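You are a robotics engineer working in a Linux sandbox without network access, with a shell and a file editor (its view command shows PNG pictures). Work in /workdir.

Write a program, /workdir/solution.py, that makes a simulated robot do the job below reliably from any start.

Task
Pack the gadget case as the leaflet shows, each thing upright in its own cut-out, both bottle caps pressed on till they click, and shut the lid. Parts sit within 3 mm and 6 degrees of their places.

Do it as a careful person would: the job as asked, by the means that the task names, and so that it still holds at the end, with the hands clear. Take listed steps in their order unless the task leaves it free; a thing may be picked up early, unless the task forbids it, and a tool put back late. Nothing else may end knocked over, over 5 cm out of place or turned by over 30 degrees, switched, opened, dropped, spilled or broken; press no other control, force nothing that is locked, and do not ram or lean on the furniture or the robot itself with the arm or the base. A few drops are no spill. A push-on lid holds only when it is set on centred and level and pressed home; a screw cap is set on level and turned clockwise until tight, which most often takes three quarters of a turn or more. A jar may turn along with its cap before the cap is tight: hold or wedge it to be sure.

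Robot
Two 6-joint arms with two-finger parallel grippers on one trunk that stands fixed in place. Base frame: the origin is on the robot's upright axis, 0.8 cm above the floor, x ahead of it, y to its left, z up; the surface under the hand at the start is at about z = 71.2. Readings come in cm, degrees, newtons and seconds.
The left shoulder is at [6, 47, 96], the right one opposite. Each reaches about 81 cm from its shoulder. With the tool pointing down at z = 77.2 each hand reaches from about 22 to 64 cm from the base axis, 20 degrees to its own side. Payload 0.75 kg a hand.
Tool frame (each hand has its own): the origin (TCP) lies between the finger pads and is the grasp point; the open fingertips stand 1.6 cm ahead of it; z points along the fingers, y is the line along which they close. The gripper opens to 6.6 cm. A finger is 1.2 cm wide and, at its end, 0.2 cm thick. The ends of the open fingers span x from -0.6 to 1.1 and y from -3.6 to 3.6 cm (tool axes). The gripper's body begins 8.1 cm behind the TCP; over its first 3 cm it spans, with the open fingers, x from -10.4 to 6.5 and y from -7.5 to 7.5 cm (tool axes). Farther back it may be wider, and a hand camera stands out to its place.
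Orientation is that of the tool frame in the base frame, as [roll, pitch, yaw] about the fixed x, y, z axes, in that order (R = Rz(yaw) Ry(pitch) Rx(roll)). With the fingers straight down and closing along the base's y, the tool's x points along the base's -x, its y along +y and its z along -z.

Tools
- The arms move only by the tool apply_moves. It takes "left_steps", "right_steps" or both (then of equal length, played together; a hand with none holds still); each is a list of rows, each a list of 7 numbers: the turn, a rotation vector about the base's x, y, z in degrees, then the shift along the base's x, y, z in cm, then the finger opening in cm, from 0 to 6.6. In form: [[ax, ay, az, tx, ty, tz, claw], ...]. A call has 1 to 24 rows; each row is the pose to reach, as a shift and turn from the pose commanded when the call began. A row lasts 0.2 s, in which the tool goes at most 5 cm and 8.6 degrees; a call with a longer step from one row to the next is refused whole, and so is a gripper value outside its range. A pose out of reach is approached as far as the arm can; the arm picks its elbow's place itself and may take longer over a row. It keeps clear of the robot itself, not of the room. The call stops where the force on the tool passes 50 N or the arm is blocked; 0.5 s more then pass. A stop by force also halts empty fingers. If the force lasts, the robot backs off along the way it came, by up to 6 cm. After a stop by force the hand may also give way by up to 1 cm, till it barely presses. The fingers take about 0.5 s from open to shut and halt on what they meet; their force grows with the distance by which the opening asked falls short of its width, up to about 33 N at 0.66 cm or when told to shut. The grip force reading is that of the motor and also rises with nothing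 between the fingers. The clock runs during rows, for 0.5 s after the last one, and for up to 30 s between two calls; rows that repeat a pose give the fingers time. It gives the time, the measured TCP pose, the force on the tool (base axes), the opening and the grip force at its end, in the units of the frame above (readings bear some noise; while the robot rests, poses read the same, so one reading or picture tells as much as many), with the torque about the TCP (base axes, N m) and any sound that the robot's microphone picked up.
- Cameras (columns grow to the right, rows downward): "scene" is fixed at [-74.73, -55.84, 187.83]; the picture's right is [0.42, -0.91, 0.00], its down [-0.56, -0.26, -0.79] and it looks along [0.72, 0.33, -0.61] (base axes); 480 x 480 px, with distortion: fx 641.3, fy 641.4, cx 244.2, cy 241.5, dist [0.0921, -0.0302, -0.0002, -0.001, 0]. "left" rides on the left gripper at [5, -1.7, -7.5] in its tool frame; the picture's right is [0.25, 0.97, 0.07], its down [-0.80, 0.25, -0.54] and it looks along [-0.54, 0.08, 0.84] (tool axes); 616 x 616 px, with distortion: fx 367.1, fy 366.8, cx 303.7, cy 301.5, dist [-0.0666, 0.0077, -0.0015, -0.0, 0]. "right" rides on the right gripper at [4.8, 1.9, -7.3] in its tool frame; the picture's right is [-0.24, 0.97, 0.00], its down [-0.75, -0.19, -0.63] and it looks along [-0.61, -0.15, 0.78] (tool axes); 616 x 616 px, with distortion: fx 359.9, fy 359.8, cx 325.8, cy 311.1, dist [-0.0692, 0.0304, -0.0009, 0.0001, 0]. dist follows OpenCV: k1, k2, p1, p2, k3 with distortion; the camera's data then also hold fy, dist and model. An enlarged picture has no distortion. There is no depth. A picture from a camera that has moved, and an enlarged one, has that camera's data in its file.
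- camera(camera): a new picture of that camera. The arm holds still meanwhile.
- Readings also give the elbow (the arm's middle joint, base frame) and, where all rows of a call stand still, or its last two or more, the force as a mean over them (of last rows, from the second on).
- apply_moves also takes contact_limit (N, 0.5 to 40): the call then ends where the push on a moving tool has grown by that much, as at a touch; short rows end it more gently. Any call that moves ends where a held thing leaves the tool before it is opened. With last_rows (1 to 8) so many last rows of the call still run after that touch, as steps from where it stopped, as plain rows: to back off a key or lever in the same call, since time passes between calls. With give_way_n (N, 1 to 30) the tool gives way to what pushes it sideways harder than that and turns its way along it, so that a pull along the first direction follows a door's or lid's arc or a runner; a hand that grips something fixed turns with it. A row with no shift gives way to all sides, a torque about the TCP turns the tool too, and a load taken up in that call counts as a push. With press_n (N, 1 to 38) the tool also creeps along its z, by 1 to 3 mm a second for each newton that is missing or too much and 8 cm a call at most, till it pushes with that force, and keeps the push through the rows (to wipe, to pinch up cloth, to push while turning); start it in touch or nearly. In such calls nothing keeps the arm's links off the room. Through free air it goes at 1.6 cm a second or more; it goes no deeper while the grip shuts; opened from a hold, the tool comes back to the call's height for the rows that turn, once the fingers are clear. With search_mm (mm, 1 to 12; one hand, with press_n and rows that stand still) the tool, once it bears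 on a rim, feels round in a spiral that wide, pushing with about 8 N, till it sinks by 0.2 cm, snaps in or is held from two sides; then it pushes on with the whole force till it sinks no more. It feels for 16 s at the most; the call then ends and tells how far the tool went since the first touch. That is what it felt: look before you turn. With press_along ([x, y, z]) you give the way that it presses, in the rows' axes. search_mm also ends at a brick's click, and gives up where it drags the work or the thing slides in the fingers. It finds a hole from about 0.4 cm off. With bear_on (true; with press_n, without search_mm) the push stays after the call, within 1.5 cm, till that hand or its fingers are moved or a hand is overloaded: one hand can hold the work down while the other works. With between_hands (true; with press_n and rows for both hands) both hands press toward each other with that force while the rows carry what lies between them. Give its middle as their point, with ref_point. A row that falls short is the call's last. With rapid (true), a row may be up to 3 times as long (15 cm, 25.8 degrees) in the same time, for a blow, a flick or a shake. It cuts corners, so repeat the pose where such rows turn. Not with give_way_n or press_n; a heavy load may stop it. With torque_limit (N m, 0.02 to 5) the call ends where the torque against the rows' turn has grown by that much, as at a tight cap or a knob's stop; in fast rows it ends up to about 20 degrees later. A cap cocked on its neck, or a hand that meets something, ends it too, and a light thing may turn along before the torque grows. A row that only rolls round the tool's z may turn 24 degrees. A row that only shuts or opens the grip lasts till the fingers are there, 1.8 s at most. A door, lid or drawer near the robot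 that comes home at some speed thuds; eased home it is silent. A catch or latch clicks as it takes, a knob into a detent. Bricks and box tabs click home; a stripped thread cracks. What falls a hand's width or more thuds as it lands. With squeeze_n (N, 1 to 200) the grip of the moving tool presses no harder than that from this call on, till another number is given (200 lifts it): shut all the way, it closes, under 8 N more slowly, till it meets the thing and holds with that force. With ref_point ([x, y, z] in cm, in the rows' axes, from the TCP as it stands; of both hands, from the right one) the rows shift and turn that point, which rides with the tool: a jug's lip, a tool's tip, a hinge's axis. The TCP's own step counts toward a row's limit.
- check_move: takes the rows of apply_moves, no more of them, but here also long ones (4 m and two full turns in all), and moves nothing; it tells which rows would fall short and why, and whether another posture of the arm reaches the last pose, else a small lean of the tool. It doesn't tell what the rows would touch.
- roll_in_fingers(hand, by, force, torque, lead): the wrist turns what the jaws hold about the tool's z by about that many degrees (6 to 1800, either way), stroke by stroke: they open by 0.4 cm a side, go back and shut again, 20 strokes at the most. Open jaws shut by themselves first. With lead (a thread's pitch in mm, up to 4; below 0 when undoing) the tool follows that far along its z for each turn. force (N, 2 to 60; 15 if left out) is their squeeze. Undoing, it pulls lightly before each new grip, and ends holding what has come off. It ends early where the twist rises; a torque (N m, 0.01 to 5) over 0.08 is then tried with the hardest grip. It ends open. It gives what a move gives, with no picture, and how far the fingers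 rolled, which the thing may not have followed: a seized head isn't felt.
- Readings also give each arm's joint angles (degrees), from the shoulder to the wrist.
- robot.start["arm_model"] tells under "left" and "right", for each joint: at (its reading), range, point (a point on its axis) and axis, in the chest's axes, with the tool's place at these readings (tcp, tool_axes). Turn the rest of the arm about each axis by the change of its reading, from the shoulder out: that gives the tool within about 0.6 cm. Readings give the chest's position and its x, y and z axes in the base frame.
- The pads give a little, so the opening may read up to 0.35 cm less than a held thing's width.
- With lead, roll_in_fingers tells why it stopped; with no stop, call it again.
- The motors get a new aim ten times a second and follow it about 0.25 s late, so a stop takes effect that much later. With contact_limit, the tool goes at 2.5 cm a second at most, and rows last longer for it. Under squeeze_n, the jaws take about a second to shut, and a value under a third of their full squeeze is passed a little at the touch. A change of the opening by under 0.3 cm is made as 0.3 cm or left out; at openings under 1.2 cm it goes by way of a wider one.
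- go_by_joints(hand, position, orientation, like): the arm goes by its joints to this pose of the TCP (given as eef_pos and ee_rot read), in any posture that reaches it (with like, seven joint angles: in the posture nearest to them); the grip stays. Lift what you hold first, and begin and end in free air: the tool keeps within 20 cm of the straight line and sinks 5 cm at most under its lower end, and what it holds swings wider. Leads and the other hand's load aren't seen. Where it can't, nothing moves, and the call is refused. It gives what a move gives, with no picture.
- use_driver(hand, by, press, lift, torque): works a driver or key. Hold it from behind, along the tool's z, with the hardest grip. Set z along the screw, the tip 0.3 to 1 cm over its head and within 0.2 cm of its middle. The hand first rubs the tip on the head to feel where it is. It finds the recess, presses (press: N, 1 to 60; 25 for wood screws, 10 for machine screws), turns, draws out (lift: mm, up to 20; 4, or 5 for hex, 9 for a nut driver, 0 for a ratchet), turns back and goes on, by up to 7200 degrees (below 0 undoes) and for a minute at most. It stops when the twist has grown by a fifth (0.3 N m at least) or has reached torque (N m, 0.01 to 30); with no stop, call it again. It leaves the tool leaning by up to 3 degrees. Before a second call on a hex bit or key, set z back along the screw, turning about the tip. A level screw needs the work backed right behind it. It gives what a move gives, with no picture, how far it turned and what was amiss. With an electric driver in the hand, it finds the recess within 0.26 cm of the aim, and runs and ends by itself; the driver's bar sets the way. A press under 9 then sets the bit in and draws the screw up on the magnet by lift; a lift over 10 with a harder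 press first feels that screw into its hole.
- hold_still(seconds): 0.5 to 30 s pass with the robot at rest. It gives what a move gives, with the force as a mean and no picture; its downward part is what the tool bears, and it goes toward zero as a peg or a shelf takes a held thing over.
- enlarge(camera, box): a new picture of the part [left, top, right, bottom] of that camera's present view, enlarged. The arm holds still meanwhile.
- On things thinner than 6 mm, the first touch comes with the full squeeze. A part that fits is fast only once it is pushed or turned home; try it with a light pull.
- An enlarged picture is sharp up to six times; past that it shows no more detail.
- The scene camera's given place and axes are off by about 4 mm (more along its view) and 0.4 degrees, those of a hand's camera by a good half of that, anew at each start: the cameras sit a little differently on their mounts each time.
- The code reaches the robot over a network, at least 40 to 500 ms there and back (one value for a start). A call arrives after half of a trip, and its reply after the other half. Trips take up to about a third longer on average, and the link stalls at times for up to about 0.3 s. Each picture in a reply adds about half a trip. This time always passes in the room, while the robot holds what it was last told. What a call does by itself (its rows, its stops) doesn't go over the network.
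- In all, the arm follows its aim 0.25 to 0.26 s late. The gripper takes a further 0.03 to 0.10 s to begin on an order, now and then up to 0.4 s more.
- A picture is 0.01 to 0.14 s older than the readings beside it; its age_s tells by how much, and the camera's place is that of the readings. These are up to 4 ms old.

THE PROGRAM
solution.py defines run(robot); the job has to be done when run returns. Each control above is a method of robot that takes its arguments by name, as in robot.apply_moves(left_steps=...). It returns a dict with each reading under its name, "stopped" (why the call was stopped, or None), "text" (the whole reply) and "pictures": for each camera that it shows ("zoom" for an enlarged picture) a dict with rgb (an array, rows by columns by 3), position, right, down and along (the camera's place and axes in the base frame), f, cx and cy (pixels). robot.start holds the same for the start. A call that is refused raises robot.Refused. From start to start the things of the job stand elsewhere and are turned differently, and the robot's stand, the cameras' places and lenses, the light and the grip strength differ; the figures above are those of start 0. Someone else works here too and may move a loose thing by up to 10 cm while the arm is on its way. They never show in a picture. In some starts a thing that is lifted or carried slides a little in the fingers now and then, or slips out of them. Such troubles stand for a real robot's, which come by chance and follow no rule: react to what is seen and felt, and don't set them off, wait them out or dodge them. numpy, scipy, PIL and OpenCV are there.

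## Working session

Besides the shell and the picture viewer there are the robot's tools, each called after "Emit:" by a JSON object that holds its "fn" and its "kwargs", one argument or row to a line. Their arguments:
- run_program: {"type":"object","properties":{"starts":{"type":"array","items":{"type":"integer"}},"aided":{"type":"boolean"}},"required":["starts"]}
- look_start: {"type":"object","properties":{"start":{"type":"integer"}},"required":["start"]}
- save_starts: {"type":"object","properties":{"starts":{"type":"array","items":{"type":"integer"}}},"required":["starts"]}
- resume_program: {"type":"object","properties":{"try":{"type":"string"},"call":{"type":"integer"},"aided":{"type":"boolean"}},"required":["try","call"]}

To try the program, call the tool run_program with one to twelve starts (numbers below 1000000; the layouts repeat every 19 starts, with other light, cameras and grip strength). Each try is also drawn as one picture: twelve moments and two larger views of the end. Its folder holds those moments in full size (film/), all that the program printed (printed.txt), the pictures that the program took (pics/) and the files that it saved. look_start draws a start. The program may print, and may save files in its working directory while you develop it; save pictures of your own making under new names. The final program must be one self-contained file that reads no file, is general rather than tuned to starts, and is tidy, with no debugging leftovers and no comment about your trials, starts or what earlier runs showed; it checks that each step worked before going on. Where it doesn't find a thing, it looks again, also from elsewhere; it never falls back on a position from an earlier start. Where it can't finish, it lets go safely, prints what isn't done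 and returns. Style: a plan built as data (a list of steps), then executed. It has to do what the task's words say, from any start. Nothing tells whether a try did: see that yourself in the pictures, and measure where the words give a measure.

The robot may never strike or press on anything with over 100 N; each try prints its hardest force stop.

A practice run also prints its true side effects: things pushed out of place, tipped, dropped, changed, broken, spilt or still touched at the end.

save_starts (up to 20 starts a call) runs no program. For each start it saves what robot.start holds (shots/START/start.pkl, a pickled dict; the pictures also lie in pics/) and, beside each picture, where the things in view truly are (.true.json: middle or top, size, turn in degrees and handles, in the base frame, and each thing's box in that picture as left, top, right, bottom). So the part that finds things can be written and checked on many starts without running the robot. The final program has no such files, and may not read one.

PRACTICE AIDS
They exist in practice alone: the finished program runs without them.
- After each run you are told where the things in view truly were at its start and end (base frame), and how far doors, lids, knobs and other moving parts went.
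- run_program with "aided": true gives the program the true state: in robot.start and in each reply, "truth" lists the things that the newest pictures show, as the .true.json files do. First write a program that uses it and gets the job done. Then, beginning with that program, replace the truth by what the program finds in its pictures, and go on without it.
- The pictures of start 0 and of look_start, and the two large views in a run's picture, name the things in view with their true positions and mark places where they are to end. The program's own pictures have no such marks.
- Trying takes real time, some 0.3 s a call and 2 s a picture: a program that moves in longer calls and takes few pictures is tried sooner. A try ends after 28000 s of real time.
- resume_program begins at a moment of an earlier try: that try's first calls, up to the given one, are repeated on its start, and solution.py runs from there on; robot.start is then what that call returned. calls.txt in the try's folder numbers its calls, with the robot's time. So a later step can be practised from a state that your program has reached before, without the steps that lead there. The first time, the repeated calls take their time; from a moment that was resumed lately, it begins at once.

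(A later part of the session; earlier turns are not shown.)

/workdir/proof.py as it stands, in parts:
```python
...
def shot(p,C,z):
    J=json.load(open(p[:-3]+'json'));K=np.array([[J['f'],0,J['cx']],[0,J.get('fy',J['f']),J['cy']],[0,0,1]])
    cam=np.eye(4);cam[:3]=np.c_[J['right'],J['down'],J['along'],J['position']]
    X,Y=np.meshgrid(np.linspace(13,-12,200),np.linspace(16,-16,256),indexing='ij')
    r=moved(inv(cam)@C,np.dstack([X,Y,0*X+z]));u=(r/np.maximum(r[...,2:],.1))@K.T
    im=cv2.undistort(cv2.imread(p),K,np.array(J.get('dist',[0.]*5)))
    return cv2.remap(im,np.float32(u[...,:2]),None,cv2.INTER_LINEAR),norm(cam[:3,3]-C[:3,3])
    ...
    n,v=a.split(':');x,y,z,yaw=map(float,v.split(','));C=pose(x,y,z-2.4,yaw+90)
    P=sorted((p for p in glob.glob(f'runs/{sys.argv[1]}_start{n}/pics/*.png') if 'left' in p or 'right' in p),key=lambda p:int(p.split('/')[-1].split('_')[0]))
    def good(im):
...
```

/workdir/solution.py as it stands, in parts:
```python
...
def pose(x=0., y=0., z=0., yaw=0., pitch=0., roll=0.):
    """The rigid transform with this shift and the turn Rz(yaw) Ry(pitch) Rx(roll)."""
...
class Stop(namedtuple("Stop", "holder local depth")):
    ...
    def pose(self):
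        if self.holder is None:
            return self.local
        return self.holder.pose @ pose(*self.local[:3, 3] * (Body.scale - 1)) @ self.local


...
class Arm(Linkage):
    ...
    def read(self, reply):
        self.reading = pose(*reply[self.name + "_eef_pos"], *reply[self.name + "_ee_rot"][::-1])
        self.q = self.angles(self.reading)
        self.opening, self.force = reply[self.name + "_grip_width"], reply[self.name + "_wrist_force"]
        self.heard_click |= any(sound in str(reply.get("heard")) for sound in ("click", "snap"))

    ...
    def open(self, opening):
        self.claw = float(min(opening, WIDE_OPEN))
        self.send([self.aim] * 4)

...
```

Emit:
{"fn": "run_program", "kwargs": {
  "starts": [87,89,90,91,92,93,94,96],
  "aided": false
}}

```text
start 87: the program ran to its end; ended at 1417 s after 590 calls; force stops 0; side effects: none; picture: runs/036_start87/film.png
truly, at the start (base frame, cm): gadget case middle [48.6, 9.9, 75.1], turned -79.0 degrees; foam insert middle [62.0, -18.3, 75.1], turned 100.0 degrees; mini battery bank middle [43.0, -13.3, 74.3], turned 100.0 degrees; folding charger middle [34.9, 29.0, 74.4], turned -43.0 degrees; fast charger middle [38.1, 45.8, 74.4], turned -163.0 degrees; travel mouse middle [51.0, 49.1, 74.5], turned 140.0 degrees; cologne bottle middle [50.8, 40.7, 76.2], turned 131.0 degrees; lip balm middle [55.0, -25.5, 76.3], turned -136.0 degrees; travel adaptor middle [50.8, -21.8, 75.6], turned -128.0 degrees; mini flashlight middle [31.2, 44.1, 76.4], turned -168.0 degrees; body mist bottle middle [42.3, 39.2, 76.1], turned -27.0 degrees; earbud case middle [52.7, 32.0, 74.3], turned 100.0 degrees; card reader middle [44.3, -21.7, 74.1], turned 156.0 degrees; cable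 reel middle [31.1, 39.2, 74.2], turned -160.0 degrees; mint tin middle [44.4, 30.9, 74.1], turned -173.0 degrees; cologne cap middle [43.0, -28.2, 74.0], turned -176.0 degrees
truly, at the end (base frame, cm): gadget case middle [48.4, 10.2, 75.1], turned -79.0 degrees; beige goods tray middle [42.5, 38.5, 73.3], turned -79.0 degrees; pocket zip middle [55.9, -49.5, 82.9], slid to 0.0 (shut 0.0, open 31.0)
truly, parts that move: pocket zip slides from 0 (shut) to 310 (open) mm: 0 at the start, 0 to 0 on the way, 0 at the end
Trying again because the adaptor is not where it was.
The case is packed and shut.

start 89: the program ran to its end; ended at 1417 s after 547 calls; force stops 0; side effects: none; picture: runs/036_start89/film.png
truly, at the start (base frame, cm): gadget case middle [47.1, 0.0, 73.8], turned -94.0 degrees; foam insert middle [50.3, -32.3, 73.7], turned 83.0 degrees; mini battery bank middle [34.7, -21.1, 72.9], turned 89.0 degrees; folding charger middle [39.2, 21.6, 73.0], turned 84.0 degrees; fast charger middle [46.0, 38.4, 73.0], turned 105.0 degrees; travel mouse middle [57.8, 36.8, 73.1], turned -141.0 degrees; cologne bottle middle [55.3, 31.4, 75.0], turned -50.0 degrees; lip balm middle [39.9, -33.2, 75.0], turned 169.0 degrees; travel adaptor middle [40.0, 39.9, 74.3], turned -108.0 degrees; mini flashlight middle [41.6, -27.5, 75.1], turned -50.0 degrees; body mist bottle middle [46.9, 32.4, 74.8], turned 11.0 degrees; earbud case middle [57.0, 19.2, 72.9], turned 39.0 degrees; card reader middle [33.0, -29.2, 72.7], turned 49.0 degrees; cable reel middle [38.7, 28.6, 72.9], turned 178.0 degrees; mint tin middle [46.2, 23.5, 72.7], turned 104.0 degrees; cologne cap middle [32.4, -38.2, 72.6], turned -1.0 degrees
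truly, at the end (base frame, cm): gadget case middle [47.5, -0.1, 73.8], turned -94.0 degrees; pocket zip middle [35.1, -57.9, 81.4], slid to 0.0 (shut 0.0, open 31.0); near headboard cupboard flap middle [49.7, 62.4, 96.7], turned to -0.0 degrees (shut 0.0, open 90.0); mobile phone middle [45.9, -62.1, 80.0], turned -90.0 degrees; cream goods tray middle [42.1, -31.3, 71.9], turned -97.0 degrees; beige goods tray middle [47.8, 29.9, 71.9], turned -93.0 degrees; carry handle middle [31.1, -71.3, 73.0], turned to -0.0 degrees (shut 0.0, open 85.0)
truly, parts that move: pocket zip slides from 0 (shut) to 310 (open) mm: 0 at the start, 0 to 0 on the way, 0 at the end; near headboard cupboard flap turns from 0 (shut) to 90 (open) degrees: -0 at the start, -0 to -0 on the way, -0 at the end; carry handle turns from 0 (shut) to 85 (open) degrees: -0 at the start, -0 to -0 on the way, -0 at the end
Trying again because the mint tin is not where it was.
Trying again because the card reader is not where it was.
The case is packed and shut.

start 90: the program ran to its end; ended at 1388 s after 520 calls; force stops 0; side effects: none; picture: runs/036_start90/film.png
truly, at the start (base frame, cm): gadget case middle [42.8, 0.6, 75.1], turned -78.0 degrees; foam insert middle [52.7, -28.9, 75.1], turned 93.0 degrees; mini battery bank middle [38.3, -20.5, 74.3], turned -45.0 degrees; folding charger middle [34.9, 23.0, 74.4], turned -67.0 degrees; fast charger middle [44.3, 38.5, 74.4], turned 81.0 degrees; travel mouse middle [53.4, 40.6, 74.5], turned -134.0 degrees; cologne bottle middle [56.5, 29.0, 76.3], turned 28.0 degrees; lip balm middle [39.9, -35.3, 76.3], turned -110.0 degrees; travel adaptor middle [40.6, -29.7, 75.6], turned -85.0 degrees; mini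 flashlight middle [33.4, 41.7, 76.4], turned 132.0 degrees; body mist bottle middle [43.9, 33.3, 76.1], turned 121.0 degrees; earbud case middle [55.6, 21.3, 74.3], turned -91.0 degrees; card reader middle [32.0, -28.2, 74.1], turned 132.0 degrees; cable reel middle [35.5, 30.2, 74.2], turned -52.0 degrees; mint tin middle [45.3, 22.2, 74.1], turned -96.0 degrees; cologne cap middle [32.2, -36.9, 74.0], turned -179.0 degrees
truly, at the end (base frame, cm): gadget case middle [42.8, 0.6, 75.1], turned -78.0 degrees; pocket zip middle [34.1, -58.1, 82.9], slid to 0.0 (shut 0.0, open 31.0); near headboard cupboard flap middle [48.1, 62.3, 98.1], turned to -0.0 degrees (shut 0.0, open 90.0); mobile phone middle [45.0, -62.2, 81.5], turned -90.0 degrees; lens cloth middle [37.6, 75.3, 114.8], its own corners [[29.4, 82.2, 115.1], [30.8, 67.5, 114.8], [45.5, 68.7, 115.1], [44.0, 83.3, 114.8]], 100% lying open; cream goods tray middle [44.5, -30.5, 73.3], turned -90.0 degrees; beige goods tray middle [45.2, 31.6, 73.3], turned -92.0 degrees; carry handle middle [30.2, -71.5, 74.5], turned to -0.0 degrees (shut 0.0, open 85.0)
truly, parts that move: pocket zip slides from 0 (shut) to 310 (open) mm: 0 at the start, 0 to 0 on the way, 0 at the end; near headboard cupboard flap turns from 0 (shut) to 90 (open) degrees: -0 at the start, -0 to -0 on the way, -0 at the end; carry handle turns from 0 (shut) to 85 (open) degrees: -0 at the start, -0 to -0 on the way, -0 at the end
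Trying again because the case had to be found again.
Trying again because the mint tin is not where it was.
Trying again because the mint tin is not where it was.
The case is packed and shut.

start 91: the program ran to its end; ended at 1375 s after 554 calls; force stops 0; side effects: none; picture: runs/036_start91/film.png
truly, at the start (base frame, cm): gadget case middle [47.8, 0.9, 74.2], turned -95.0 degrees; foam insert middle [49.5, -32.3, 74.1], turned 85.0 degrees; mini battery bank middle [35.0, -20.1, 73.3], turned 88.0 degrees; folding charger middle [36.7, 20.7, 73.4], turned -77.0 degrees; fast charger middle [46.6, 37.5, 73.4], turned 97.0 degrees; travel mouse middle [59.0, 38.1, 73.5], turned 6.0 degrees; cologne bottle middle [37.7, -29.7, 75.3], turned 138.0 degrees; lip balm middle [38.5, -36.4, 75.4], turned 111.0 degrees; travel adaptor middle [36.1, 42.1, 74.7], turned 37.0 degrees; mini flashlight middle [58.8, 28.6, 75.5], turned 115.0 degrees; body mist bottle middle [48.3, 29.1, 75.2], turned 1.0 degrees; earbud case middle [55.2, 19.3, 73.3], turned 13.0 degrees; card reader middle [32.0, -25.9, 73.1], turned 127.0 degrees; cable reel middle [38.3, 29.9, 73.2], turned 24.0 degrees; mint tin middle [44.1, 21.5, 73.1], turned 4.0 degrees; cologne cap middle [28.7, -41.1, 73.0], turned 168.0 degrees
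truly, at the end (base frame, cm): gadget case middle [47.8, 1.1, 74.2], turned -95.0 degrees; cologne bottle middle [53.6, 10.4, 75.5], turned 45.0 degrees; lip balm middle [53.3, 5.7, 75.5], turned -128.0 degrees; mist cap middle [52.0, -8.9, 78.1], turned 124.0 degrees; pocket zip middle [35.5, -57.7, 81.9], slid to 0.0 (shut 0.0, open 31.0); near headboard cupboard flap middle [50.6, 62.5, 97.1], turned to -0.0 degrees (shut 0.0, open 90.0); mobile phone middle [46.3, -61.9, 80.5], turned -91.0 degrees; cream goods tray middle [41.7, -30.7, 72.3], turned -95.0 degrees; beige goods tray middle [47.8, 30.5, 72.3], turned -95.0 degrees; carry handle middle [31.5, -71.1, 73.5], turned to -0.0 degrees (shut 0.0, open 85.0)
truly, parts that move: pocket zip slides from 0 (shut) to 310 (open) mm: 0 at the start, 0 to 0 on the way, 0 at the end; near headboard cupboard flap turns from 0 (shut) to 90 (open) degrees: -0 at the start, -0 to -0 on the way, -0 at the end; carry handle turns from 0 (shut) to 85 (open) degrees: -0 at the start, -0 to -0 on the way, -0 at the end
Trying again because the cologne slipped out of the fingers.
The case is packed and shut.

start 92: the program ran to its end; ended at 1578 s after 628 calls; force stops 0; side effects: none; picture: runs/036_start92/film.png
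truly, at the start (base frame, cm): gadget case middle [44.8, 5.4, 75.1], turned -85.0 degrees; foam insert middle [57.5, -22.8, 75.0], turned 98.0 degrees; mini battery bank middle [39.5, -14.6, 74.2], turned 99.0 degrees; folding charger middle [33.7, 25.6, 74.3], turned -15.0 degrees; fast charger middle [41.1, 46.0, 74.3], turned -109.0 degrees; travel mouse middle [51.1, 45.4, 74.4], turned -68.0 degrees; cologne bottle middle [44.6, -23.8, 76.2], turned -140.0 degrees; lip balm middle [48.5, -28.4, 76.2], turned 135.0 degrees; travel adaptor middle [30.1, 46.0, 75.6], turned 102.0 degrees; mini flashlight middle [53.1, 38.5, 76.3], turned 104.0 degrees; body mist bottle middle [43.1, 33.7, 76.1], turned 7.0 degrees; earbud case middle [51.9, 28.2, 74.2], turned -54.0 degrees; card reader middle [38.7, -23.5, 74.0], turned -72.0 degrees; cable reel middle [34.0, 36.0, 74.1], turned -122.0 degrees; mint tin middle [42.0, 27.7, 74.0], turned 103.0 degrees; cologne cap middle [37.8, -34.5, 73.8], turned 53.0 degrees
truly, at the end (base frame, cm): gadget case middle [44.7, 5.4, 75.1], turned -86.0 degrees; pocket zip middle [43.0, -53.5, 82.7], slid to 0.0 (shut 0.0, open 31.0); near headboard cupboard flap middle [41.3, 67.7, 98.0], turned to -0.0 degrees (shut 0.0, open 90.0); beige goods tray middle [43.0, 35.6, 73.1], turned -87.0 degrees; mobile phone middle [54.3, -56.2, 81.3], turned -83.0 degrees; carry handle middle [40.9, -67.3, 74.3], turned to -0.0 degrees (shut 0.0, open 85.0); cream goods tray middle [48.2, -24.1, 73.1], turned -82.0 degrees
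truly, parts that move: pocket zip slides from 0 (shut) to 310 (open) mm: 0 at the start, 0 to 0 on the way, 0 at the end; near headboard cupboard flap turns from 0 (shut) to 90 (open) degrees: -0 at the start, -0 to -0 on the way, -0 at the end; carry handle turns from 0 (shut) to 85 (open) degrees: -0 at the start, -0 to -0 on the way, -0 at the end
Trying again because the case had to be found again.
Trying again because the case had to be found again.
Trying again because the flashlight has slid in the fingers.
Trying again because the flashlight stays 1.5 cm too high.
Trying again because the flashlight has slid in the fingers.
Trying again because the case had to be found again.
Trying again because the insert has slid in the fingers.
The case is packed and shut.

start 93: the program ran to its end; ended at 1397 s after 556 calls; force stops 0; side effects: none; picture: runs/036_start93/film.png
truly, at the start (base frame, cm): gadget case middle [45.8, 4.1, 73.6], turned -88.0 degrees; foam insert middle [57.9, -25.1, 73.5], turned 95.0 degrees; mini battery bank middle [41.7, -18.4, 72.8], turned -130.0 degrees; folding charger middle [33.8, 23.8, 72.9], turned 51.0 degrees; fast charger middle [35.3, 41.1, 72.9], turned 136.0 degrees; travel mouse middle [46.7, 44.3, 73.0], turned 92.0 degrees; cologne bottle middle [29.0, 39.7, 74.7], turned 134.0 degrees; lip balm middle [46.9, -30.4, 74.7], turned 55.0 degrees; travel adaptor middle [47.6, -26.2, 74.1], turned 47.0 degrees; mini flashlight middle [49.9, 34.8, 74.8], turned -13.0 degrees; body mist bottle middle [41.1, 33.2, 74.6], turned 30.0 degrees; earbud case middle [47.8, 26.3, 72.8], turned 76.0 degrees; card reader middle [39.8, -25.8, 72.6], turned 58.0 degrees; cable reel middle [32.0, 32.2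, 72.7], turned 97.0 degrees; mint tin middle [42.1, 22.5, 72.6], turned 26.0 degrees; cologne cap middle [39.5, -29.9, 72.4], turned 100.0 degrees
truly, at the end (base frame, cm): gadget case middle [45.7, 4.2, 73.6], turned -88.0 degrees; near headboard cupboard flap middle [34.5, 67.0, 96.6], turned to -0.0 degrees (shut 0.0, open 90.0); pocket zip middle [47.0, -53.6, 81.4], slid to -0.0 (shut 0.0, open 31.0); beige goods tray middle [39.4, 34.0, 71.8], turned -78.0 degrees; mobile phone middle [58.5, -55.2, 80.0], turned -78.0 degrees; cream goods tray middle [49.6, -25.8, 71.8], turned -85.0 degrees
truly, parts that move: near headboard cupboard flap turns from 0 (shut) to 90 (open) degrees: -0 at the start, -0 to -0 on the way, -0 at the end; pocket zip slides from 0 (shut) to 310 (open) mm: -0 at the start, -0 to -0 on the way, -0 at the end
Trying again because the blue cap is not where it was.
The case is packed and shut.

start 94: the program ran to its end; ended at 1278 s after 549 calls; force stops 0; side effects: none; picture: runs/036_start94/film.png
truly, at the start (base frame, cm): gadget case middle [46.4, 12.2, 74.1], turned -62.0 degrees; foam insert middle [62.1, -11.8, 74.1], turned 128.0 degrees; mini battery bank middle [46.3, -10.7, 73.3], turned 26.0 degrees; folding charger middle [33.2, 34.5, 73.4], turned 75.0 degrees; fast charger middle [34.2, 51.4, 73.4], turned -161.0 degrees; travel mouse middle [45.5, 51.4, 73.5], turned 129.0 degrees; cologne bottle middle [50.7, 44.7, 75.2], turned 93.0 degrees; lip balm middle [57.9, -21.7, 75.3], turned 73.0 degrees; travel adaptor middle [25.7, 49.7, 74.6], turned 62.0 degrees; mini flashlight middle [53.4, -13.1, 75.4], turned -83.0 degrees; body mist bottle middle [38.5, 44.7, 75.1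], turned 90.0 degrees; earbud case middle [47.9, 36.9, 73.3], turned -20.0 degrees; card reader middle [47.3, -19.3, 73.1], turned 123.0 degrees; cable reel middle [30.0, 42.0, 73.2], turned -83.0 degrees; mint tin middle [41.7, 37.0, 73.1], turned -100.0 degrees; cologne cap middle [54.8, -26.2, 73.0], turned -91.0 degrees
truly, at the end (base frame, cm): gadget case middle [46.4, 12.2, 74.1], turned -62.0 degrees; near headboard cupboard flap middle [34.6, 73.8, 97.0], turned to 8.4 degrees (shut 0.0, open 90.0); beige goods tray middle [39.8, 43.2, 72.3], turned -72.0 degrees; pocket zip middle [56.8, -43.3, 81.9], slid to 0.0 (shut 0.0, open 31.0); gadget case lid middle [46.4, 12.2, 79.2], turned to -0.0 degrees (shut 0.0, open 105.0); lens cloth middle [20.3, 85.1, 113.8], its own corners [[10.3, 89.2, 114.1], [16.1, 75.6, 113.8], [29.7, 81.1, 114.1], [24.0, 94.6, 113.8]], 100% lying open; phone stand arm middle [36.4, 84.5, 115.7], turned to -0.0 degrees (shut 0.0, open 70.0)
truly, parts that move: near headboard cupboard flap turns from 0 (shut) to 90 (open) degrees: 8.4 at the start, 8.4 to 8.4 on the way, 8.4 at the end; pocket zip slides from 0 (shut) to 310 (open) mm: 0 at the start, 0 to 0 on the way, 0 at the end; gadget case lid turns from 0 (shut) to 105 (open) degrees: -0 at the start, -0 to -0 on the way, -0 at the end; phone stand arm turns from 0 (shut) to 70 (open) degrees: -0 at the start, -0 to -0 on the way, -0 at the end
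The case is packed and shut.

start 96: the program ran to its end; ended at 1478 s after 530 calls; force stops 0; side effects: none; picture: runs/036_start96/film.png
truly, at the start (base frame, cm): gadget case middle [42.9, 2.0, 73.7], turned -87.0 degrees; foam insert middle [54.8, -27.8, 73.7], turned 95.0 degrees; mini battery bank middle [40.4, -19.5, 72.9], turned 93.0 degrees; folding charger middle [31.7, 26.9, 73.0], turned 42.0 degrees; fast charger middle [36.6, 44.1, 73.0], turned 26.0 degrees; travel mouse middle [48.2, 41.8, 73.1], turned -9.0 degrees; cologne bottle middle [47.9, 33.2, 74.9], turned 33.0 degrees; lip balm middle [44.0, -34.1, 74.9], turned -120.0 degrees; travel adaptor middle [42.3, -28.9, 74.3], turned -24.0 degrees; mini flashlight middle [27.4, 43.7, 75.0], turned -156.0 degrees; body mist bottle middle [38.8, 34.8, 74.7], turned 131.0 degrees; earbud case middle [49.7, 27.2, 72.9], turned 144.0 degrees; card reader middle [34.4, -25.4, 72.7], turned -137.0 degrees; cable reel middle [31.8, 34.8, 72.8], turned -119.0 degrees; mint tin middle [38.4, 28.1, 72.7], turned 140.0 degrees; cologne cap middle [35.7, -35.7, 72.6], turned 78.0 degrees
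truly, at the end (base frame, cm): gadget case middle [41.9, 2.5, 73.7], turned -87.0 degrees; foam insert middle [37.8, 2.3, 76.9], turned -87.0 degrees; cologne bottle middle [46.4, 12.4, 75.0], turned -11.0 degrees; lip balm middle [46.7, 7.7, 75.1], turned 8.0 degrees; travel adaptor middle [46.9, 3.0, 74.4], turned 93.0 degrees; mini flashlight middle [47.2, -1.7, 75.2], turned -67.0 degrees; body mist bottle middle [47.4, -6.6, 74.9], turned -87.0 degrees; card reader middle [37.5, 6.0, 76.3], turned -87.0 degrees; cologne cap middle [46.4, 12.4, 77.9], turned 5.0 degrees; mist cap middle [47.4, -6.6, 77.6], turned 28.0 degrees; near headboard cupboard flap middle [37.8, 65.0, 96.7], turned to -0.0 degrees (shut 0.0, open 90.0); pocket zip middle [39.9, -56.1, 81.4], slid to 0.0 (shut 0.0, open 31.0); lens cloth middle [25.7, 76.6, 113.4], its own corners [[16.6, 82.3, 113.7], [20.0, 67.9, 113.4], [34.4, 71.0, 113.7], [31.0, 85.3, 113.4]], 100% lying open; beige goods tray middle [39.8, 34.5, 71.9], turned -87.0 degrees; phone stand arm middle [41.6, 73.3, 115.1], turned to -0.0 degrees (shut 0.0, open 70.0); folding phone stand middle [41.5, 74.6, 114.1], turned -87.0 degrees
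truly, parts that move: near headboard cupboard flap turns from 0 (shut) to 90 (open) degrees: -0 at the start, -0 to -0 on the way, -0 at the end; pocket zip slides from 0 (shut) to 310 (open) mm: 0 at the start, 0 to 0 on the way, 0 at the end; phone stand arm turns from 0 (shut) to 70 (open) degrees: -0 at the start, -0 to -0 on the way, -0 at the end
The case is packed and shut.
```

```bash
cd /workdir
python proof.py 036 87:48.4,10.2,75.1,-79 89:47.5,-0.1,73.8,-94 90:42.8,0.6,75.1,-78 91:47.8,1.1,74.2,-95 && cp tmp/a.png tmp/proof_036_a.png
python proof.py 036 92:44.7,5.4,75.1,-86 93:45.7,4.2,73.6,-88 94:46.4,12.2,74.1,-62 96:41.9,2.5,73.7,-87 && cp tmp/a.png tmp/proof_036_b.png
ls runs/036_start91; head -5 runs/036_start91/calls.txt; for r in runs/036_*; do echo $r $(grep -c -i -E 'snap|click' $r/calls.txt); done
```

```text
calls.txt
film
film.png
pics
printed.txt
solution.py
1 1.0 s go_by_joints
2 1.9 s go_by_joints
3 5.4 s apply_moves
4 8.9 s apply_moves
5 12.3 s apply_moves
runs/036_start87 0
runs/036_start89 0
runs/036_start90 0
runs/036_start91 0
runs/036_start92 0
runs/036_start93 0
runs/036_start94 0
runs/036_start96 0
```

View /workdir/tmp/proof_036_a.png

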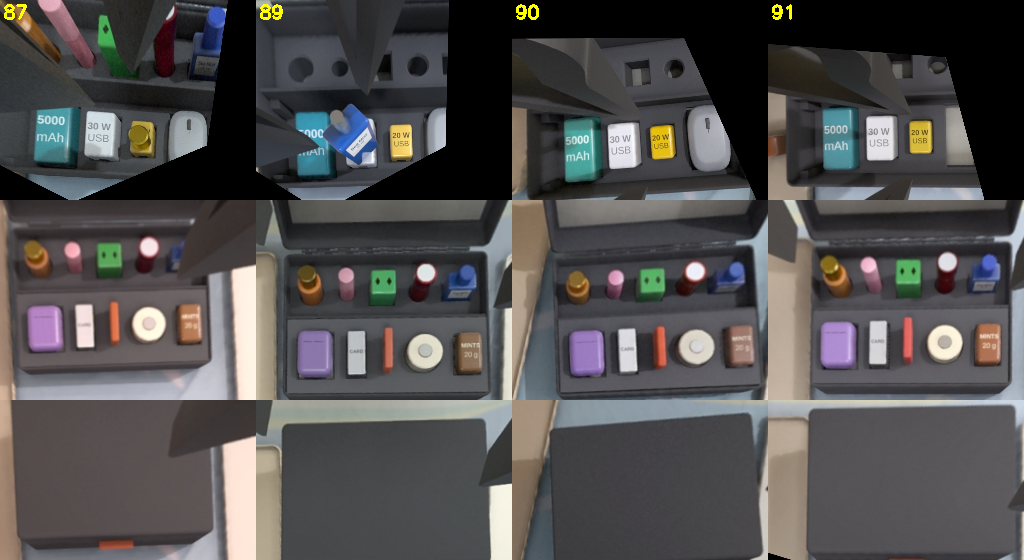

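View /workdir/tmp/proof_036_b.png

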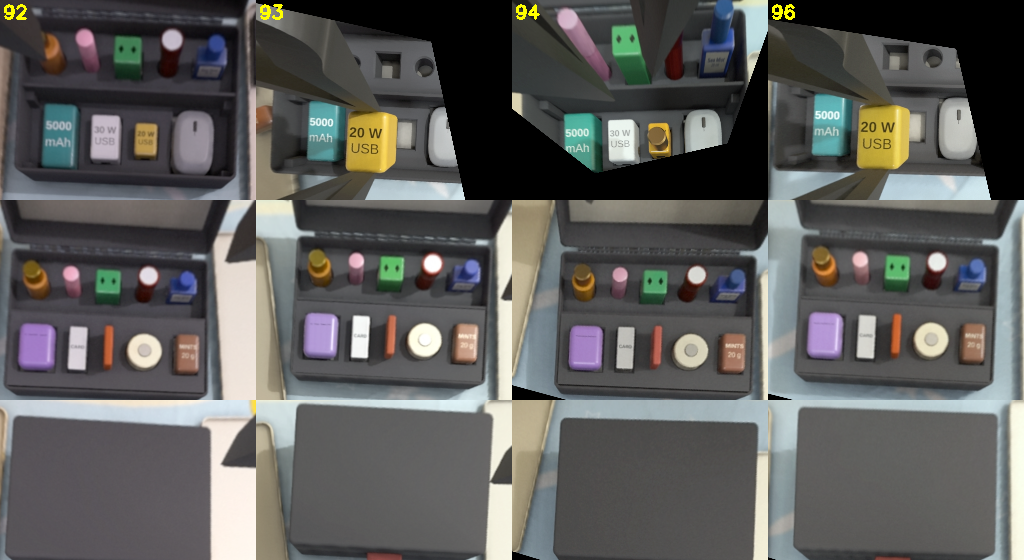

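```bash
cd /workdir && md5sum solution.py && cat > proof2.py <<'E'
# proof2.py RUN n:x,y,z,yaw ... : three best late views of the lower layer
import sys,glob,json,cv2,numpy as np
src=open('proof.py').read().split('cols=[]')[0];exec(src)
cols=[]
for a in sys.argv[2:]:
    n,v=a.split(':');x,y,z,yaw=map(float,v.split(','));C=pose(x,y,z-2.4,yaw+90)
    P=sorted((p for p in glob.glob(f'runs/{sys.argv[1]}_start{n}/pics/*.png') if 'left' in p or 'right' in p),key=lambda p:int(p.split('/')[-1].split('_')[0]))
    def good(im):
        H=cv2.cvtColor(im,cv2.COLOR_BGR2HSV).astype(int);h=H[95:175]
        teal=((abs(h[:,35:85,0]-90)<16)&(h[:,35:85,1]>80)&(h[:,35:85,2]>50)).sum()
        green=((abs(H[:90,:,0]-65)<14)&(H[:90,:,1]>80)&(H[:90,:,2]>50)).sum()
        pale=lambda b,v:((b[...,2]>v)&(b[...,1]<50)).mean()
        return min(teal/1500,1)*pale(h[20:65,95:118],110)*pale(h[15:65,178:205],90)*(.5+.5*(green>150))
    ims=[shot(p,C,3)[0] for p in P[:-12]];k=np.argsort([-good(im) for im in ims])[:2]
    cols.append(np.vstack([cv2.putText(np.uint8(255*(ims[i]/255.)**.8),n+' #'+P[i].split('/')[-1][:3],(3,18),0,.6,(0,255,255),2) for i in sorted(k)]))
cv2.imwrite('tmp/a.png',np.hstack(cols))
E
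python proof2.py 036 89:47.5,-0.1,73.8,-94 91:47.8,1.1,74.2,-95 93:45.7,4.2,73.6,-88 96:42.5,2.2,73.7,-87 && cp tmp/a.png tmp/proof_036_c.png; python ends.py 036; cat ends.py
```

```text
4dcf0161361e4abbd4069dcf3a12c687  solution.py
# ends.py 025 : last film frame of each run, cropped
import sys
from dev import *
ims=[]
for r in sorted(sum((glob.glob('runs/'+a.replace('_','_start')+('' if '_' in a else '_*')) for a in sys.argv[1:]),[])):
    im=cv2.imread(sorted(glob.glob(r+'/film/*.png'))[-1])[...,::-1];ims.append(lab(cv2.resize(im,(300,300*im.shape[0]//im.shape[1]),interpolation=cv2.INTER_AREA),r.split('start')[1]))
mont(ims,4,'tmp/a.png')
```

Emit:
{"fn": "run_program", "kwargs": {
  "starts": [97,98,99,100,101,102,104,106],
  "aided": false
}}

```text
start 97: the program ran to its end; ended at 1359 s after 574 calls; force stops 0; side effects: none; picture: runs/037_start97/film.png
truly, at the start (base frame, cm): gadget case middle [46.3, 5.3, 73.8], turned -85.0 degrees; foam insert middle [61.5, -22.6, 73.8], turned 98.0 degrees; mini battery bank middle [45.8, -16.4, 73.0], turned 58.0 degrees; folding charger middle [35.0, 28.0, 73.1], turned -156.0 degrees; fast charger middle [40.5, 46.0, 73.1], turned -110.0 degrees; travel mouse middle [47.5, 49.2, 73.2], turned -131.0 degrees; cologne bottle middle [51.2, -22.4, 75.0], turned -15.0 degrees; lip balm middle [49.8, -30.1, 75.0], turned -113.0 degrees; travel adaptor middle [29.7, 42.0, 74.3], turned 91.0 degrees; mini flashlight middle [51.6, 38.1, 75.1], turned 139.0 degrees; body mist bottle middle [39.9, 38.4, 74.8], turned 0.0 degrees; earbud case middle [50.5, 32.2, 73.0], turned -172.0 degrees; card reader middle [42.3, -21.4, 72.9], turned -30.0 degrees; cable reel middle [32.3, 37.2, 73.0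], turned 64.0 degrees; mint tin middle [41.1, 29.2, 72.9], turned -49.0 degrees; cologne cap middle [43.5, -37.5, 72.7], turned 99.0 degrees
truly, at the end (base frame, cm): gadget case middle [46.3, 5.4, 73.8], turned -86.0 degrees; foam insert middle [42.4, 5.1, 76.9], turned -86.0 degrees; cologne bottle middle [50.3, 15.0, 75.1], turned 122.0 degrees; lip balm middle [50.8, 10.5, 75.1], turned 137.0 degrees; travel adaptor middle [51.1, 6.1, 74.5], turned 95.0 degrees; mini flashlight middle [51.4, 1.4, 75.2], turned -117.0 degrees; body mist bottle middle [51.9, -3.3, 74.9], turned -85.0 degrees; card reader middle [42.1, 8.7, 76.3], turned -86.0 degrees; cologne cap middle [50.3, 15.0, 77.8], turned 43.0 degrees; mist cap middle [51.9, -3.3, 77.5], turned -32.0 degrees; near headboard cupboard flap middle [36.1, 67.7, 96.9], turned to -0.0 degrees (shut 0.0, open 90.0); beige goods tray middle [41.5, 37.8, 72.1], turned -78.0 degrees; pocket zip middle [52.1, -52.4, 81.6], slid to 0.0 (shut 0.0, open 31.0); lens cloth middle [22.8, 77.8, 113.6], its own corners [[13.1, 82.4, 113.9], [18.1, 68.6, 113.6], [32.0, 73.3, 113.9], [27.0, 87.1, 113.6]], 100% lying open; phone stand arm middle [38.9, 76.5, 115.2], turned to -0.0 degrees (shut 0.0, open 70.0); folding phone stand middle [38.7, 77.6, 114.2], turned -80.0 degrees
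truly, parts that move: near headboard cupboard flap turns from 0 (shut) to 90 (open) degrees: -0 at the start, -0 to -0 on the way, -0 at the end; pocket zip slides from 0 (shut) to 310 (open) mm: 0 at the start, 0 to 0 on the way, 0 at the end; phone stand arm turns from 0 (shut) to 70 (open) degrees: -0 at the start, -0 to -0 on the way, -0 at the end
The case is packed and shut.

start 98: the program ran to its end; ended at 1596 s after 634 calls; force stops 0; side effects: none; picture: runs/037_start98/film.png
truly, at the start (base frame, cm): gadget case middle [41.2, -9.6, 73.9], turned -83.0 degrees; foam insert middle [49.7, -42.0, 73.8], turned 87.0 degrees; mini battery bank middle [35.4, -31.4, 73.0], turned 79.0 degrees; folding charger middle [37.8, 18.2, 73.1], turned 50.0 degrees; fast charger middle [45.7, 33.3, 73.1], turned 13.0 degrees; travel mouse middle [55.6, 30.4, 73.2], turned -42.0 degrees; cologne bottle middle [38.6, -41.8, 75.0], turned 84.0 degrees; lip balm middle [37.2, -46.3, 75.0], turned -46.0 degrees; travel adaptor middle [41.4, 31.1, 74.3], turned -66.0 degrees; mini flashlight middle [56.7, 23.5, 75.1], turned -172.0 degrees; body mist bottle middle [49.5, 21.7, 74.8], turned -59.0 degrees; earbud case middle [54.4, 13.0, 73.0], turned -12.0 degrees; card reader middle [30.4, -36.4, 72.8], turned -142.0 degrees; cable reel middle [41.1, 23.7, 73.0], turned 74.0 degrees; mint tin middle [47.1, 16.0, 72.8], turned -107.0 degrees; cologne cap middle [28.8, -52.9, 72.7], turned -163.0 degrees
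truly, at the end (base frame, cm): gadget case middle [41.1, -9.6, 73.9], turned -83.0 degrees; fast charger middle [37.5, -12.3, 73.3], turned -83.0 degrees; travel adaptor middle [46.0, -8.7, 74.5], turned -83.0 degrees; near headboard cupboard flap middle [52.6, 51.6, 96.9], turned to -0.0 degrees (shut 0.0, open 90.0); lens cloth middle [42.9, 65.3, 113.6], its own corners [[35.0, 72.6, 113.9], [35.6, 57.8, 113.6], [50.3, 58.2, 113.9], [49.7, 72.9, 113.6]], 100% lying open; pocket zip middle [31.8, -67.7, 81.6], slid to 0.0 (shut 0.0, open 31.0); cream goods tray middle [41.1, -41.5, 72.0], turned -93.0 degrees; mobile phone middle [42.5, -72.5, 80.3], turned -93.0 degrees; beige goods tray middle [48.3, 22.9, 72.0], turned -100.0 degrees; gadget case lid middle [41.0, -9.6, 79.0], turned to -0.0 degrees (shut 0.0, open 105.0)
truly, parts that move: near headboard cupboard flap turns from 0 (shut) to 90 (open) degrees: -0 at the start, -0 to -0 on the way, -0 at the end; pocket zip slides from 0 (shut) to 310 (open) mm: 0 at the start, 0 to 0 on the way, 0 at the end; gadget case lid turns from 0 (shut) to 105 (open) degrees: -0 at the start, -0 to -0 on the way, -0 at the end
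Trying again because the fast charger slipped out of the fingers.
Trying again because the case had to be found again.
Trying again because the insert has slid in the fingers.
Trying again because the earbud case has slid in the fingers.
The case is packed and shut.

start 99: the program ran to its end; ended at 1502 s after 579 calls; force stops 0; side effects: none; picture: runs/037_start99/film.png
truly, at the start (base frame, cm): gadget case middle [47.3, 3.4, 73.7], turned -90.0 degrees; foam insert middle [51.7, -28.4, 73.6], turned 86.0 degrees; mini battery bank middle [37.7, -17.5, 72.8], turned 4.0 degrees; folding charger middle [39.8, 24.3, 72.9], turned -44.0 degrees; fast charger middle [48.3, 44.5, 72.9], turned 28.0 degrees; travel mouse middle [55.2, 41.7, 73.0], turned 143.0 degrees; cologne bottle middle [56.0, 32.4, 74.9], turned 95.0 degrees; lip balm middle [43.9, -32.4, 74.9], turned 98.0 degrees; travel adaptor middle [41.1, -24.2, 74.2], turned 102.0 degrees; mini flashlight middle [41.1, 44.3, 75.0], turned -32.0 degrees; body mist bottle middle [48.9, 36.5, 74.7], turned 40.0 degrees; earbud case middle [54.4, 24.7, 72.8], turned -140.0 degrees; card reader middle [35.3, -25.4, 72.6], turned -79.0 degrees; cable reel middle [38.0, 36.0, 72.8], turned -118.0 degrees; mint tin middle [45.7, 27.1, 72.6], turned -176.0 degrees; cologne cap middle [33.7, -40.0, 72.5], turned 159.0 degrees
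truly, at the end (base frame, cm): gadget case middle [47.0, 3.6, 73.7], turned -90.0 degrees; pocket zip middle [38.1, -54.4, 81.3], slid to 0.0 (shut 0.0, open 31.0); near headboard cupboard flap middle [49.0, 66.2, 96.6], turned to -0.0 degrees (shut 0.0, open 90.0); mobile phone middle [49.1, -58.3, 80.0], turned -89.0 degrees; cream goods tray middle [43.6, -27.9, 71.8], turned -94.0 degrees; beige goods tray middle [48.0, 34.4, 71.8], turned -91.0 degrees; carry handle middle [34.5, -68.0, 73.0], turned to -0.0 degrees (shut 0.0, open 85.0)
truly, parts that move: pocket zip slides from 0 (shut) to 310 (open) mm: 0 at the start, 0 to 0 on the way, 0 at the end; near headboard cupboard flap turns from 0 (shut) to 90 (open) degrees: -0 at the start, -0 to -0 on the way, -0 at the end; carry handle turns from 0 (shut) to 85 (open) degrees: -0 at the start, -0 to -0 on the way, -0 at the end
Trying again because something is in the way of the left hand.
The case is packed and shut.

start 100: the program ran to its end; ended at 1337 s after 555 calls; force stops 0; side effects: none; picture: runs/037_start100/film.png
truly, at the start (base frame, cm): gadget case middle [46.3, 1.3, 73.6], turned -97.0 degrees; foam insert middle [56.4, -30.8, 73.6], turned 90.0 degrees; mini battery bank middle [40.8, -23.2, 72.8], turned -49.0 degrees; folding charger middle [38.8, 25.5, 72.9], turned -54.0 degrees; fast charger middle [44.8, 44.8, 72.9], turned 129.0 degrees; travel mouse middle [57.3, 42.2, 73.0], turned -166.0 degrees; cologne bottle middle [58.4, 32.1, 74.8], turned 27.0 degrees; lip balm middle [45.7, -36.4, 74.8], turned -55.0 degrees; travel adaptor middle [45.0, -30.1, 74.2], turned 72.0 degrees; mini flashlight middle [36.8, 44.1, 74.9], turned -18.0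 degrees; body mist bottle middle [49.4, 31.7, 74.6], turned 48.0 degrees; earbud case middle [55.1, 25.8, 72.8], turned -128.0 degrees; card reader middle [36.7, -29.9, 72.6], turned 51.0 degrees; cable reel middle [38.0, 35.5, 72.7], turned 90.0 degrees; mint tin middle [47.3, 27.3, 72.6], turned -126.0 degrees; cologne cap middle [39.5, -39.6, 72.5], turned 109.0 degrees
truly, at the end (base frame, cm): gadget case middle [46.3, 1.3, 73.6], turned -97.0 degrees; body mist bottle middle [50.2, -8.8, 74.8], turned -97.0 degrees; earbud case middle [43.3, 10.7, 76.4], turned -97.0 degrees; mint tin middle [41.0, -8.0, 76.2], turned -97.0 degrees; pocket zip middle [40.3, -57.2, 81.3], slid to -0.0 (shut 0.0, open 31.0); near headboard cupboard flap middle [48.5, 63.7, 96.6], turned to -0.0 degrees (shut 0.0, open 90.0); lens cloth middle [37.5, 76.2, 113.3], its own corners [[28.9, 82.7, 113.5], [31.0, 68.1, 113.3], [45.6, 70.0, 113.6], [43.5, 84.5, 113.3]], 100% lying open; mobile phone middle [51.4, -60.8, 79.9], turned -87.0 degrees; beige goods tray middle [47.3, 33.8, 71.8], turned -91.0 degrees; cream goods tray middle [48.5, -31.2, 71.8], turned -86.0 degrees; phone stand arm middle [52.9, 71.6, 115.0], turned to -0.0 degrees (shut 0.0, open 70.0); folding phone stand middle [53.0, 72.9, 114.0], turned -92.0 degrees; carry handle middle [37.1, -70.8, 72.9], turned to -0.0 degrees (shut 0.0, open 85.0)
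truly, parts that move: pocket zip slides from 0 (shut) to 310 (open) mm: -0 at the start, -0 to -0 on the way, -0 at the end; near headboard cupboard flap turns from 0 (shut) to 90 (open) degrees: -0 at the start, -0 to -0 on the way, -0 at the end; phone stand arm turns from 0 (shut) to 70 (open) degrees: -0 at the start, -0 to -0 on the way, -0 at the end; carry handle turns from 0 (shut) to 85 (open) degrees: -0 at the start, -0 to -0 on the way, -0 at the end
Trying again because the mouse slipped out of the fingers.
Trying again because the adaptor has slid in the fingers.
Trying again because the insert has slid in the fingers.
The case is packed and shut.

start 101: the program ran to its end; ended at 1420 s after 583 calls; force stops 0; side effects: none; picture: runs/037_start101/film.png
truly, at the start (base frame, cm): gadget case middle [50.0, 2.8, 75.3], turned -98.0 degrees; foam insert middle [62.1, -28.6, 75.2], turned 91.0 degrees; mini battery bank middle [46.6, -16.6, 74.5], turned -132.0 degrees; folding charger middle [45.1, 24.2, 74.6], turned 90.0 degrees; fast charger middle [57.7, 41.4, 74.6], turned 91.0 degrees; travel mouse middle [66.4, 42.2, 74.7], turned 88.0 degrees; cologne bottle middle [46.2, 40.3, 76.4], turned 140.0 degrees; lip balm middle [52.8, -31.3, 76.4], turned -22.0 degrees; travel adaptor middle [51.5, -22.2, 75.8], turned 51.0 degrees; mini flashlight middle [68.0, 31.4, 76.5], turned -153.0 degrees; body mist bottle middle [55.8, 33.9, 76.3], turned -36.0 degrees; earbud case middle [62.7, 21.7, 74.5], turned 171.0 degrees; card reader middle [43.2, -22.6, 74.3], turned 20.0 degrees; cable reel middle [45.5, 34.7, 74.4], turned 120.0 degrees; mint tin middle [52.2, 23.8, 74.3], turned -86.0 degrees; cologne cap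 middle [40.8, -35.8, 74.1], turned -72.0 degrees
truly, at the end (base frame, cm): gadget case middle [50.2, 2.7, 75.3], turned -98.0 degrees; pocket zip middle [40.4, -55.8, 83.0], slid to 0.0 (shut 0.0, open 31.0); mobile phone middle [51.1, -60.5, 81.7], turned -93.0 degrees; near headboard cupboard flap middle [60.4, 63.7, 98.3], turned to -0.0 degrees (shut 0.0, open 90.0); carry handle middle [35.9, -69.0, 74.6], turned to -0.0 degrees (shut 0.0, open 85.0); lens cloth middle [50.6, 77.2, 115.0], its own corners [[42.7, 84.5, 115.3], [43.4, 69.8, 115.0], [58.1, 70.2, 115.3], [57.4, 84.9, 115.0]], 100% lying open; cream goods tray middle [53.4, -27.1, 73.5], turned -94.0 degrees; beige goods tray middle [56.4, 31.8, 73.5], turned -97.0 degrees
truly, parts that move: gadget case lid turns from 0 (shut) to 105 (open) degrees: 105 at the start, 105 to 105 on the way, 105 at the end; pocket zip slides from 0 (shut) to 310 (open) mm: 0 at the start, 0 to 0 on the way, 0 at the end; near headboard cupboard flap turns from 0 (shut) to 90 (open) degrees: -0 at the start, -0 to -0 on the way, -0 at the end; carry handle turns from 0 (shut) to 85 (open) degrees: -0 at the start, -0 to -0 on the way, -0 at the end
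The case is packed and shut.

start 102: the program ran to its end; ended at 1302 s after 556 calls; force stops 0; side effects: none; picture: runs/037_start102/film.png
truly, at the start (base frame, cm): gadget case middle [45.8, 6.9, 75.2], turned -105.0 degrees; foam insert middle [50.9, -25.4, 75.1], turned 82.0 degrees; mini battery bank middle [39.1, -16.0, 74.3], turned -78.0 degrees; folding charger middle [43.2, 30.4, 74.4], turned 81.0 degrees; fast charger middle [51.0, 45.7, 74.4], turned -19.0 degrees; travel mouse middle [61.0, 42.3, 74.5], turned 104.0 degrees; cologne bottle middle [42.8, -25.9, 76.3], turned 155.0 degrees; lip balm middle [42.0, -30.5, 76.3], turned 149.0 degrees; travel adaptor middle [42.6, 47.0, 75.6], turned 72.0 degrees; mini flashlight middle [59.6, 35.5, 76.4], turned -21.0 degrees; body mist bottle middle [51.8, 36.6, 76.1], turned -75.0 degrees; earbud case middle [58.7, 29.4, 74.3], turned -174.0 degrees; card reader middle [36.6, -25.5, 74.1], turned -47.0 degrees; cable reel middle [45.2, 37.2, 74.2], turned 111.0 degrees; mint tin middle [49.9, 29.8, 74.1], turned -25.0 degrees; cologne cap middle [33.7, -32.8, 74.0], turned -20.0 degrees
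truly, at the end (base frame, cm): gadget case middle [45.8, 6.9, 75.2], turned -106.0 degrees; foam insert middle [41.9, 8.0, 78.3], turned -106.0 degrees; cologne bottle middle [53.3, 14.8, 76.5], turned 49.0 degrees; lip balm middle [52.0, 10.3, 76.5], turned -109.0 degrees; travel adaptor middle [50.8, 5.8, 75.8], turned 75.0 degrees; mini flashlight middle [49.4, 1.1, 76.6], turned 18.0 degrees; body mist bottle middle [48.1, -3.6, 76.3], turned -105.0 degrees; cologne cap middle [53.3, 14.8, 79.3], turned -169.0 degrees; mist cap middle [48.1, -3.6, 79.0], turned 70.0 degrees; pocket zip middle [34.9, -52.0, 82.8], slid to 0.0 (shut 0.0, open 31.0); mobile phone middle [45.6, -56.8, 81.5], turned -94.0 degrees; carry handle middle [30.3, -65.2, 74.4], turned to -0.0 degrees (shut 0.0, open 85.0); cream goods tray middle [44.6, -26.3, 73.3], turned -86.0 degrees; near headboard cupboard flap middle [56.2, 67.2, 98.1], turned to -0.0 degrees (shut 0.0, open 90.0); beige goods tray middle [52.3, 37.5, 73.3], turned -99.0 degrees; pocket flap middle [55.5, -69.5, 85.0], turned to 180.0 degrees (shut 0.0, open 180.0)
truly, parts that move: pocket zip slides from 0 (shut) to 310 (open) mm: 0 at the start, 0 to 0 on the way, 0 at the end; carry handle turns from 0 (shut) to 85 (open) degrees: -0 at the start, -0 to -0 on the way, -0 at the end; near headboard cupboard flap turns from 0 (shut) to 90 (open) degrees: -0 at the start, -0 to -0 on the way, -0 at the end; pocket flap turns from 0 (shut) to 180 (open) degrees: 180 at the start, 180 to 180 on the way, 180 at the end
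The case is packed and shut.

start 104: the program ran to its end; ended at 1358 s after 539 calls; force stops 0; side effects: none; picture: runs/037_start104/film.png
truly, at the start (base frame, cm): gadget case middle [46.5, 5.9, 75.2], turned -77.0 degrees; foam insert middle [63.7, -20.3, 75.1], turned 111.0 degrees; mini battery bank middle [43.7, -16.7, 74.3], turned -75.0 degrees; folding charger middle [34.6, 28.7, 74.4], turned 109.0 degrees; fast charger middle [40.1, 46.1, 74.4], turned 48.0 degrees; travel mouse middle [51.0, 46.5, 74.5], turned -94.0 degrees; cologne bottle middle [52.0, 38.7, 76.3], turned -27.0 degrees; lip balm middle [58.0, -26.0, 76.4], turned 142.0 degrees; travel adaptor middle [34.3, 45.0, 75.7], turned -51.0 degrees; mini flashlight middle [53.7, -25.1, 76.5], turned -98.0 degrees; body mist bottle middle [42.6, 38.6, 76.2], turned -169.0 degrees; earbud case middle [54.0, 27.9, 74.3], turned 1.0 degrees; card reader middle [45.5, -25.0, 74.1], turned 70.0 degrees; cable reel middle [33.9, 34.9, 74.2], turned 149.0 degrees; mint tin middle [45.2, 26.3, 74.1], turned 107.0 degrees; cologne cap middle [50.1, -34.2, 73.9], turned -72.0 degrees
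truly, at the end (base frame, cm): gadget case middle [46.2, 5.9, 75.2], turned -77.0 degrees; near headboard cupboard flap middle [41.2, 69.3, 98.1], turned to -0.0 degrees (shut 0.0, open 90.0); pocket zip middle [51.0, -51.4, 82.8], slid to 0.0 (shut 0.0, open 31.0); beige goods tray middle [43.7, 36.6, 73.2], turned -83.0 degrees; phone stand arm middle [44.4, 77.9, 116.4], turned to -0.0 degrees (shut 0.0, open 70.0); mobile phone middle [62.5, -53.4, 81.4], turned -79.0 degrees; carry handle middle [49.8, -65.3, 74.4], turned to -0.0 degrees (shut 0.0, open 85.0)
truly, parts that move: near headboard cupboard flap turns from 0 (shut) to 90 (open) degrees: -0 at the start, -0 to -0 on the way, -0 at the end; pocket zip slides from 0 (shut) to 310 (open) mm: 0 at the start, 0 to 0 on the way, 0 at the end; phone stand arm turns from 0 (shut) to 70 (open) degrees: -0 at the start, -0 to -0 on the way, -0 at the end; carry handle turns from 0 (shut) to 85 (open) degrees: -0 at the start, -0 to -0 on the way, -0 at the end
Trying again because the case had to be found again.
Trying again because the adaptor lies another way than it seemed.
The case is packed and shut.

start 106: the program ran to its end; ended at 1516 s after 590 calls; force stops 0; side effects: none; picture: runs/037_start106/film.png
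truly, at the start (base frame, cm): gadget case middle [48.6, 9.9, 75.1], turned -79.0 degrees; foam insert middle [62.0, -18.3, 75.1], turned 100.0 degrees; mini battery bank middle [43.0, -13.3, 74.3], turned 100.0 degrees; folding charger middle [34.9, 29.0, 74.4], turned -43.0 degrees; fast charger middle [38.1, 45.8, 74.4], turned -163.0 degrees; travel mouse middle [51.0, 49.1, 74.5], turned 140.0 degrees; cologne bottle middle [50.8, 40.7, 76.2], turned 131.0 degrees; lip balm middle [55.0, -25.5, 76.3], turned -136.0 degrees; travel adaptor middle [50.8, -21.8, 75.6], turned -128.0 degrees; mini flashlight middle [31.2, 44.1, 76.4], turned -168.0 degrees; body mist bottle middle [42.3, 39.2, 76.1], turned -27.0 degrees; earbud case middle [52.7, 32.0, 74.3], turned 100.0 degrees; card reader middle [44.3, -21.7, 74.1], turned 156.0 degrees; cable reel middle [31.1, 39.2, 74.2], turned -160.0 degrees; mint tin middle [44.4, 30.9, 74.1], turned -173.0 degrees; cologne cap middle [43.0, -28.2, 74.0], turned -176.0 degrees
truly, at the end (base frame, cm): gadget case middle [48.4, 10.3, 75.1], turned -79.0 degrees; near headboard cupboard flap middle [36.5, 70.1, 98.2], turned to -0.0 degrees (shut 0.0, open 90.0); beige goods tray middle [42.5, 38.5, 73.3], turned -79.0 degrees; pocket zip middle [55.9, -49.5, 82.9], slid to 0.0 (shut 0.0, open 31.0); lens cloth middle [22.8, 79.8, 114.8], its own corners [[13.0, 84.1, 115.1], [18.4, 70.4, 114.8], [32.2, 75.5, 115.1], [26.8, 89.2, 114.8]], 100% lying open; phone stand arm middle [38.9, 78.9, 116.5], turned to -0.0 degrees (shut 0.0, open 70.0); folding phone stand middle [38.7, 80.1, 115.5], turned -79.0 degrees
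truly, parts that move: near headboard cupboard flap turns from 0 (shut) to 90 (open) degrees: -0 at the start, -0 to -0 on the way, -0 at the end; pocket zip slides from 0 (shut) to 310 (open) mm: 0 at the start, 0 to 0 on the way, 0 at the end; phone stand arm turns from 0 (shut) to 70 (open) degrees: -0 at the start, -0 to -0 on the way, -0 at the end
Trying again because the case had to be found again.
The case is packed and shut.
```

```bash
cd /workdir && cp tmp/a.png tmp/ends_036.png
python proof.py 037 97:46.3,5.4,73.8,-86 98:41.1,-9.6,73.9,-83 99:47.0,3.6,73.7,-90 100:46.3,1.3,73.6,-97 && cp tmp/a.png tmp/proof_037_a.png
python proof.py 037 101:50.2,2.7,75.3,-98 102:45.8,6.9,75.2,-106 104:46.2,5.9,75.2,-77 106:48.4,10.3,75.1,-79 && cp tmp/a.png tmp/proof_037_b.png
python ends.py 037; cp tmp/a.png tmp/ends_037.png; ls runs/037_start101/film
```

```text
00_0s.png
01_42s.png
02_90s.png
03_144s.png
04_246s.png
05_349s.png
06_481s.png
07_668s.png
08_919s.png
09_1072s.png
10_1256s.png
11_1420s.png
```

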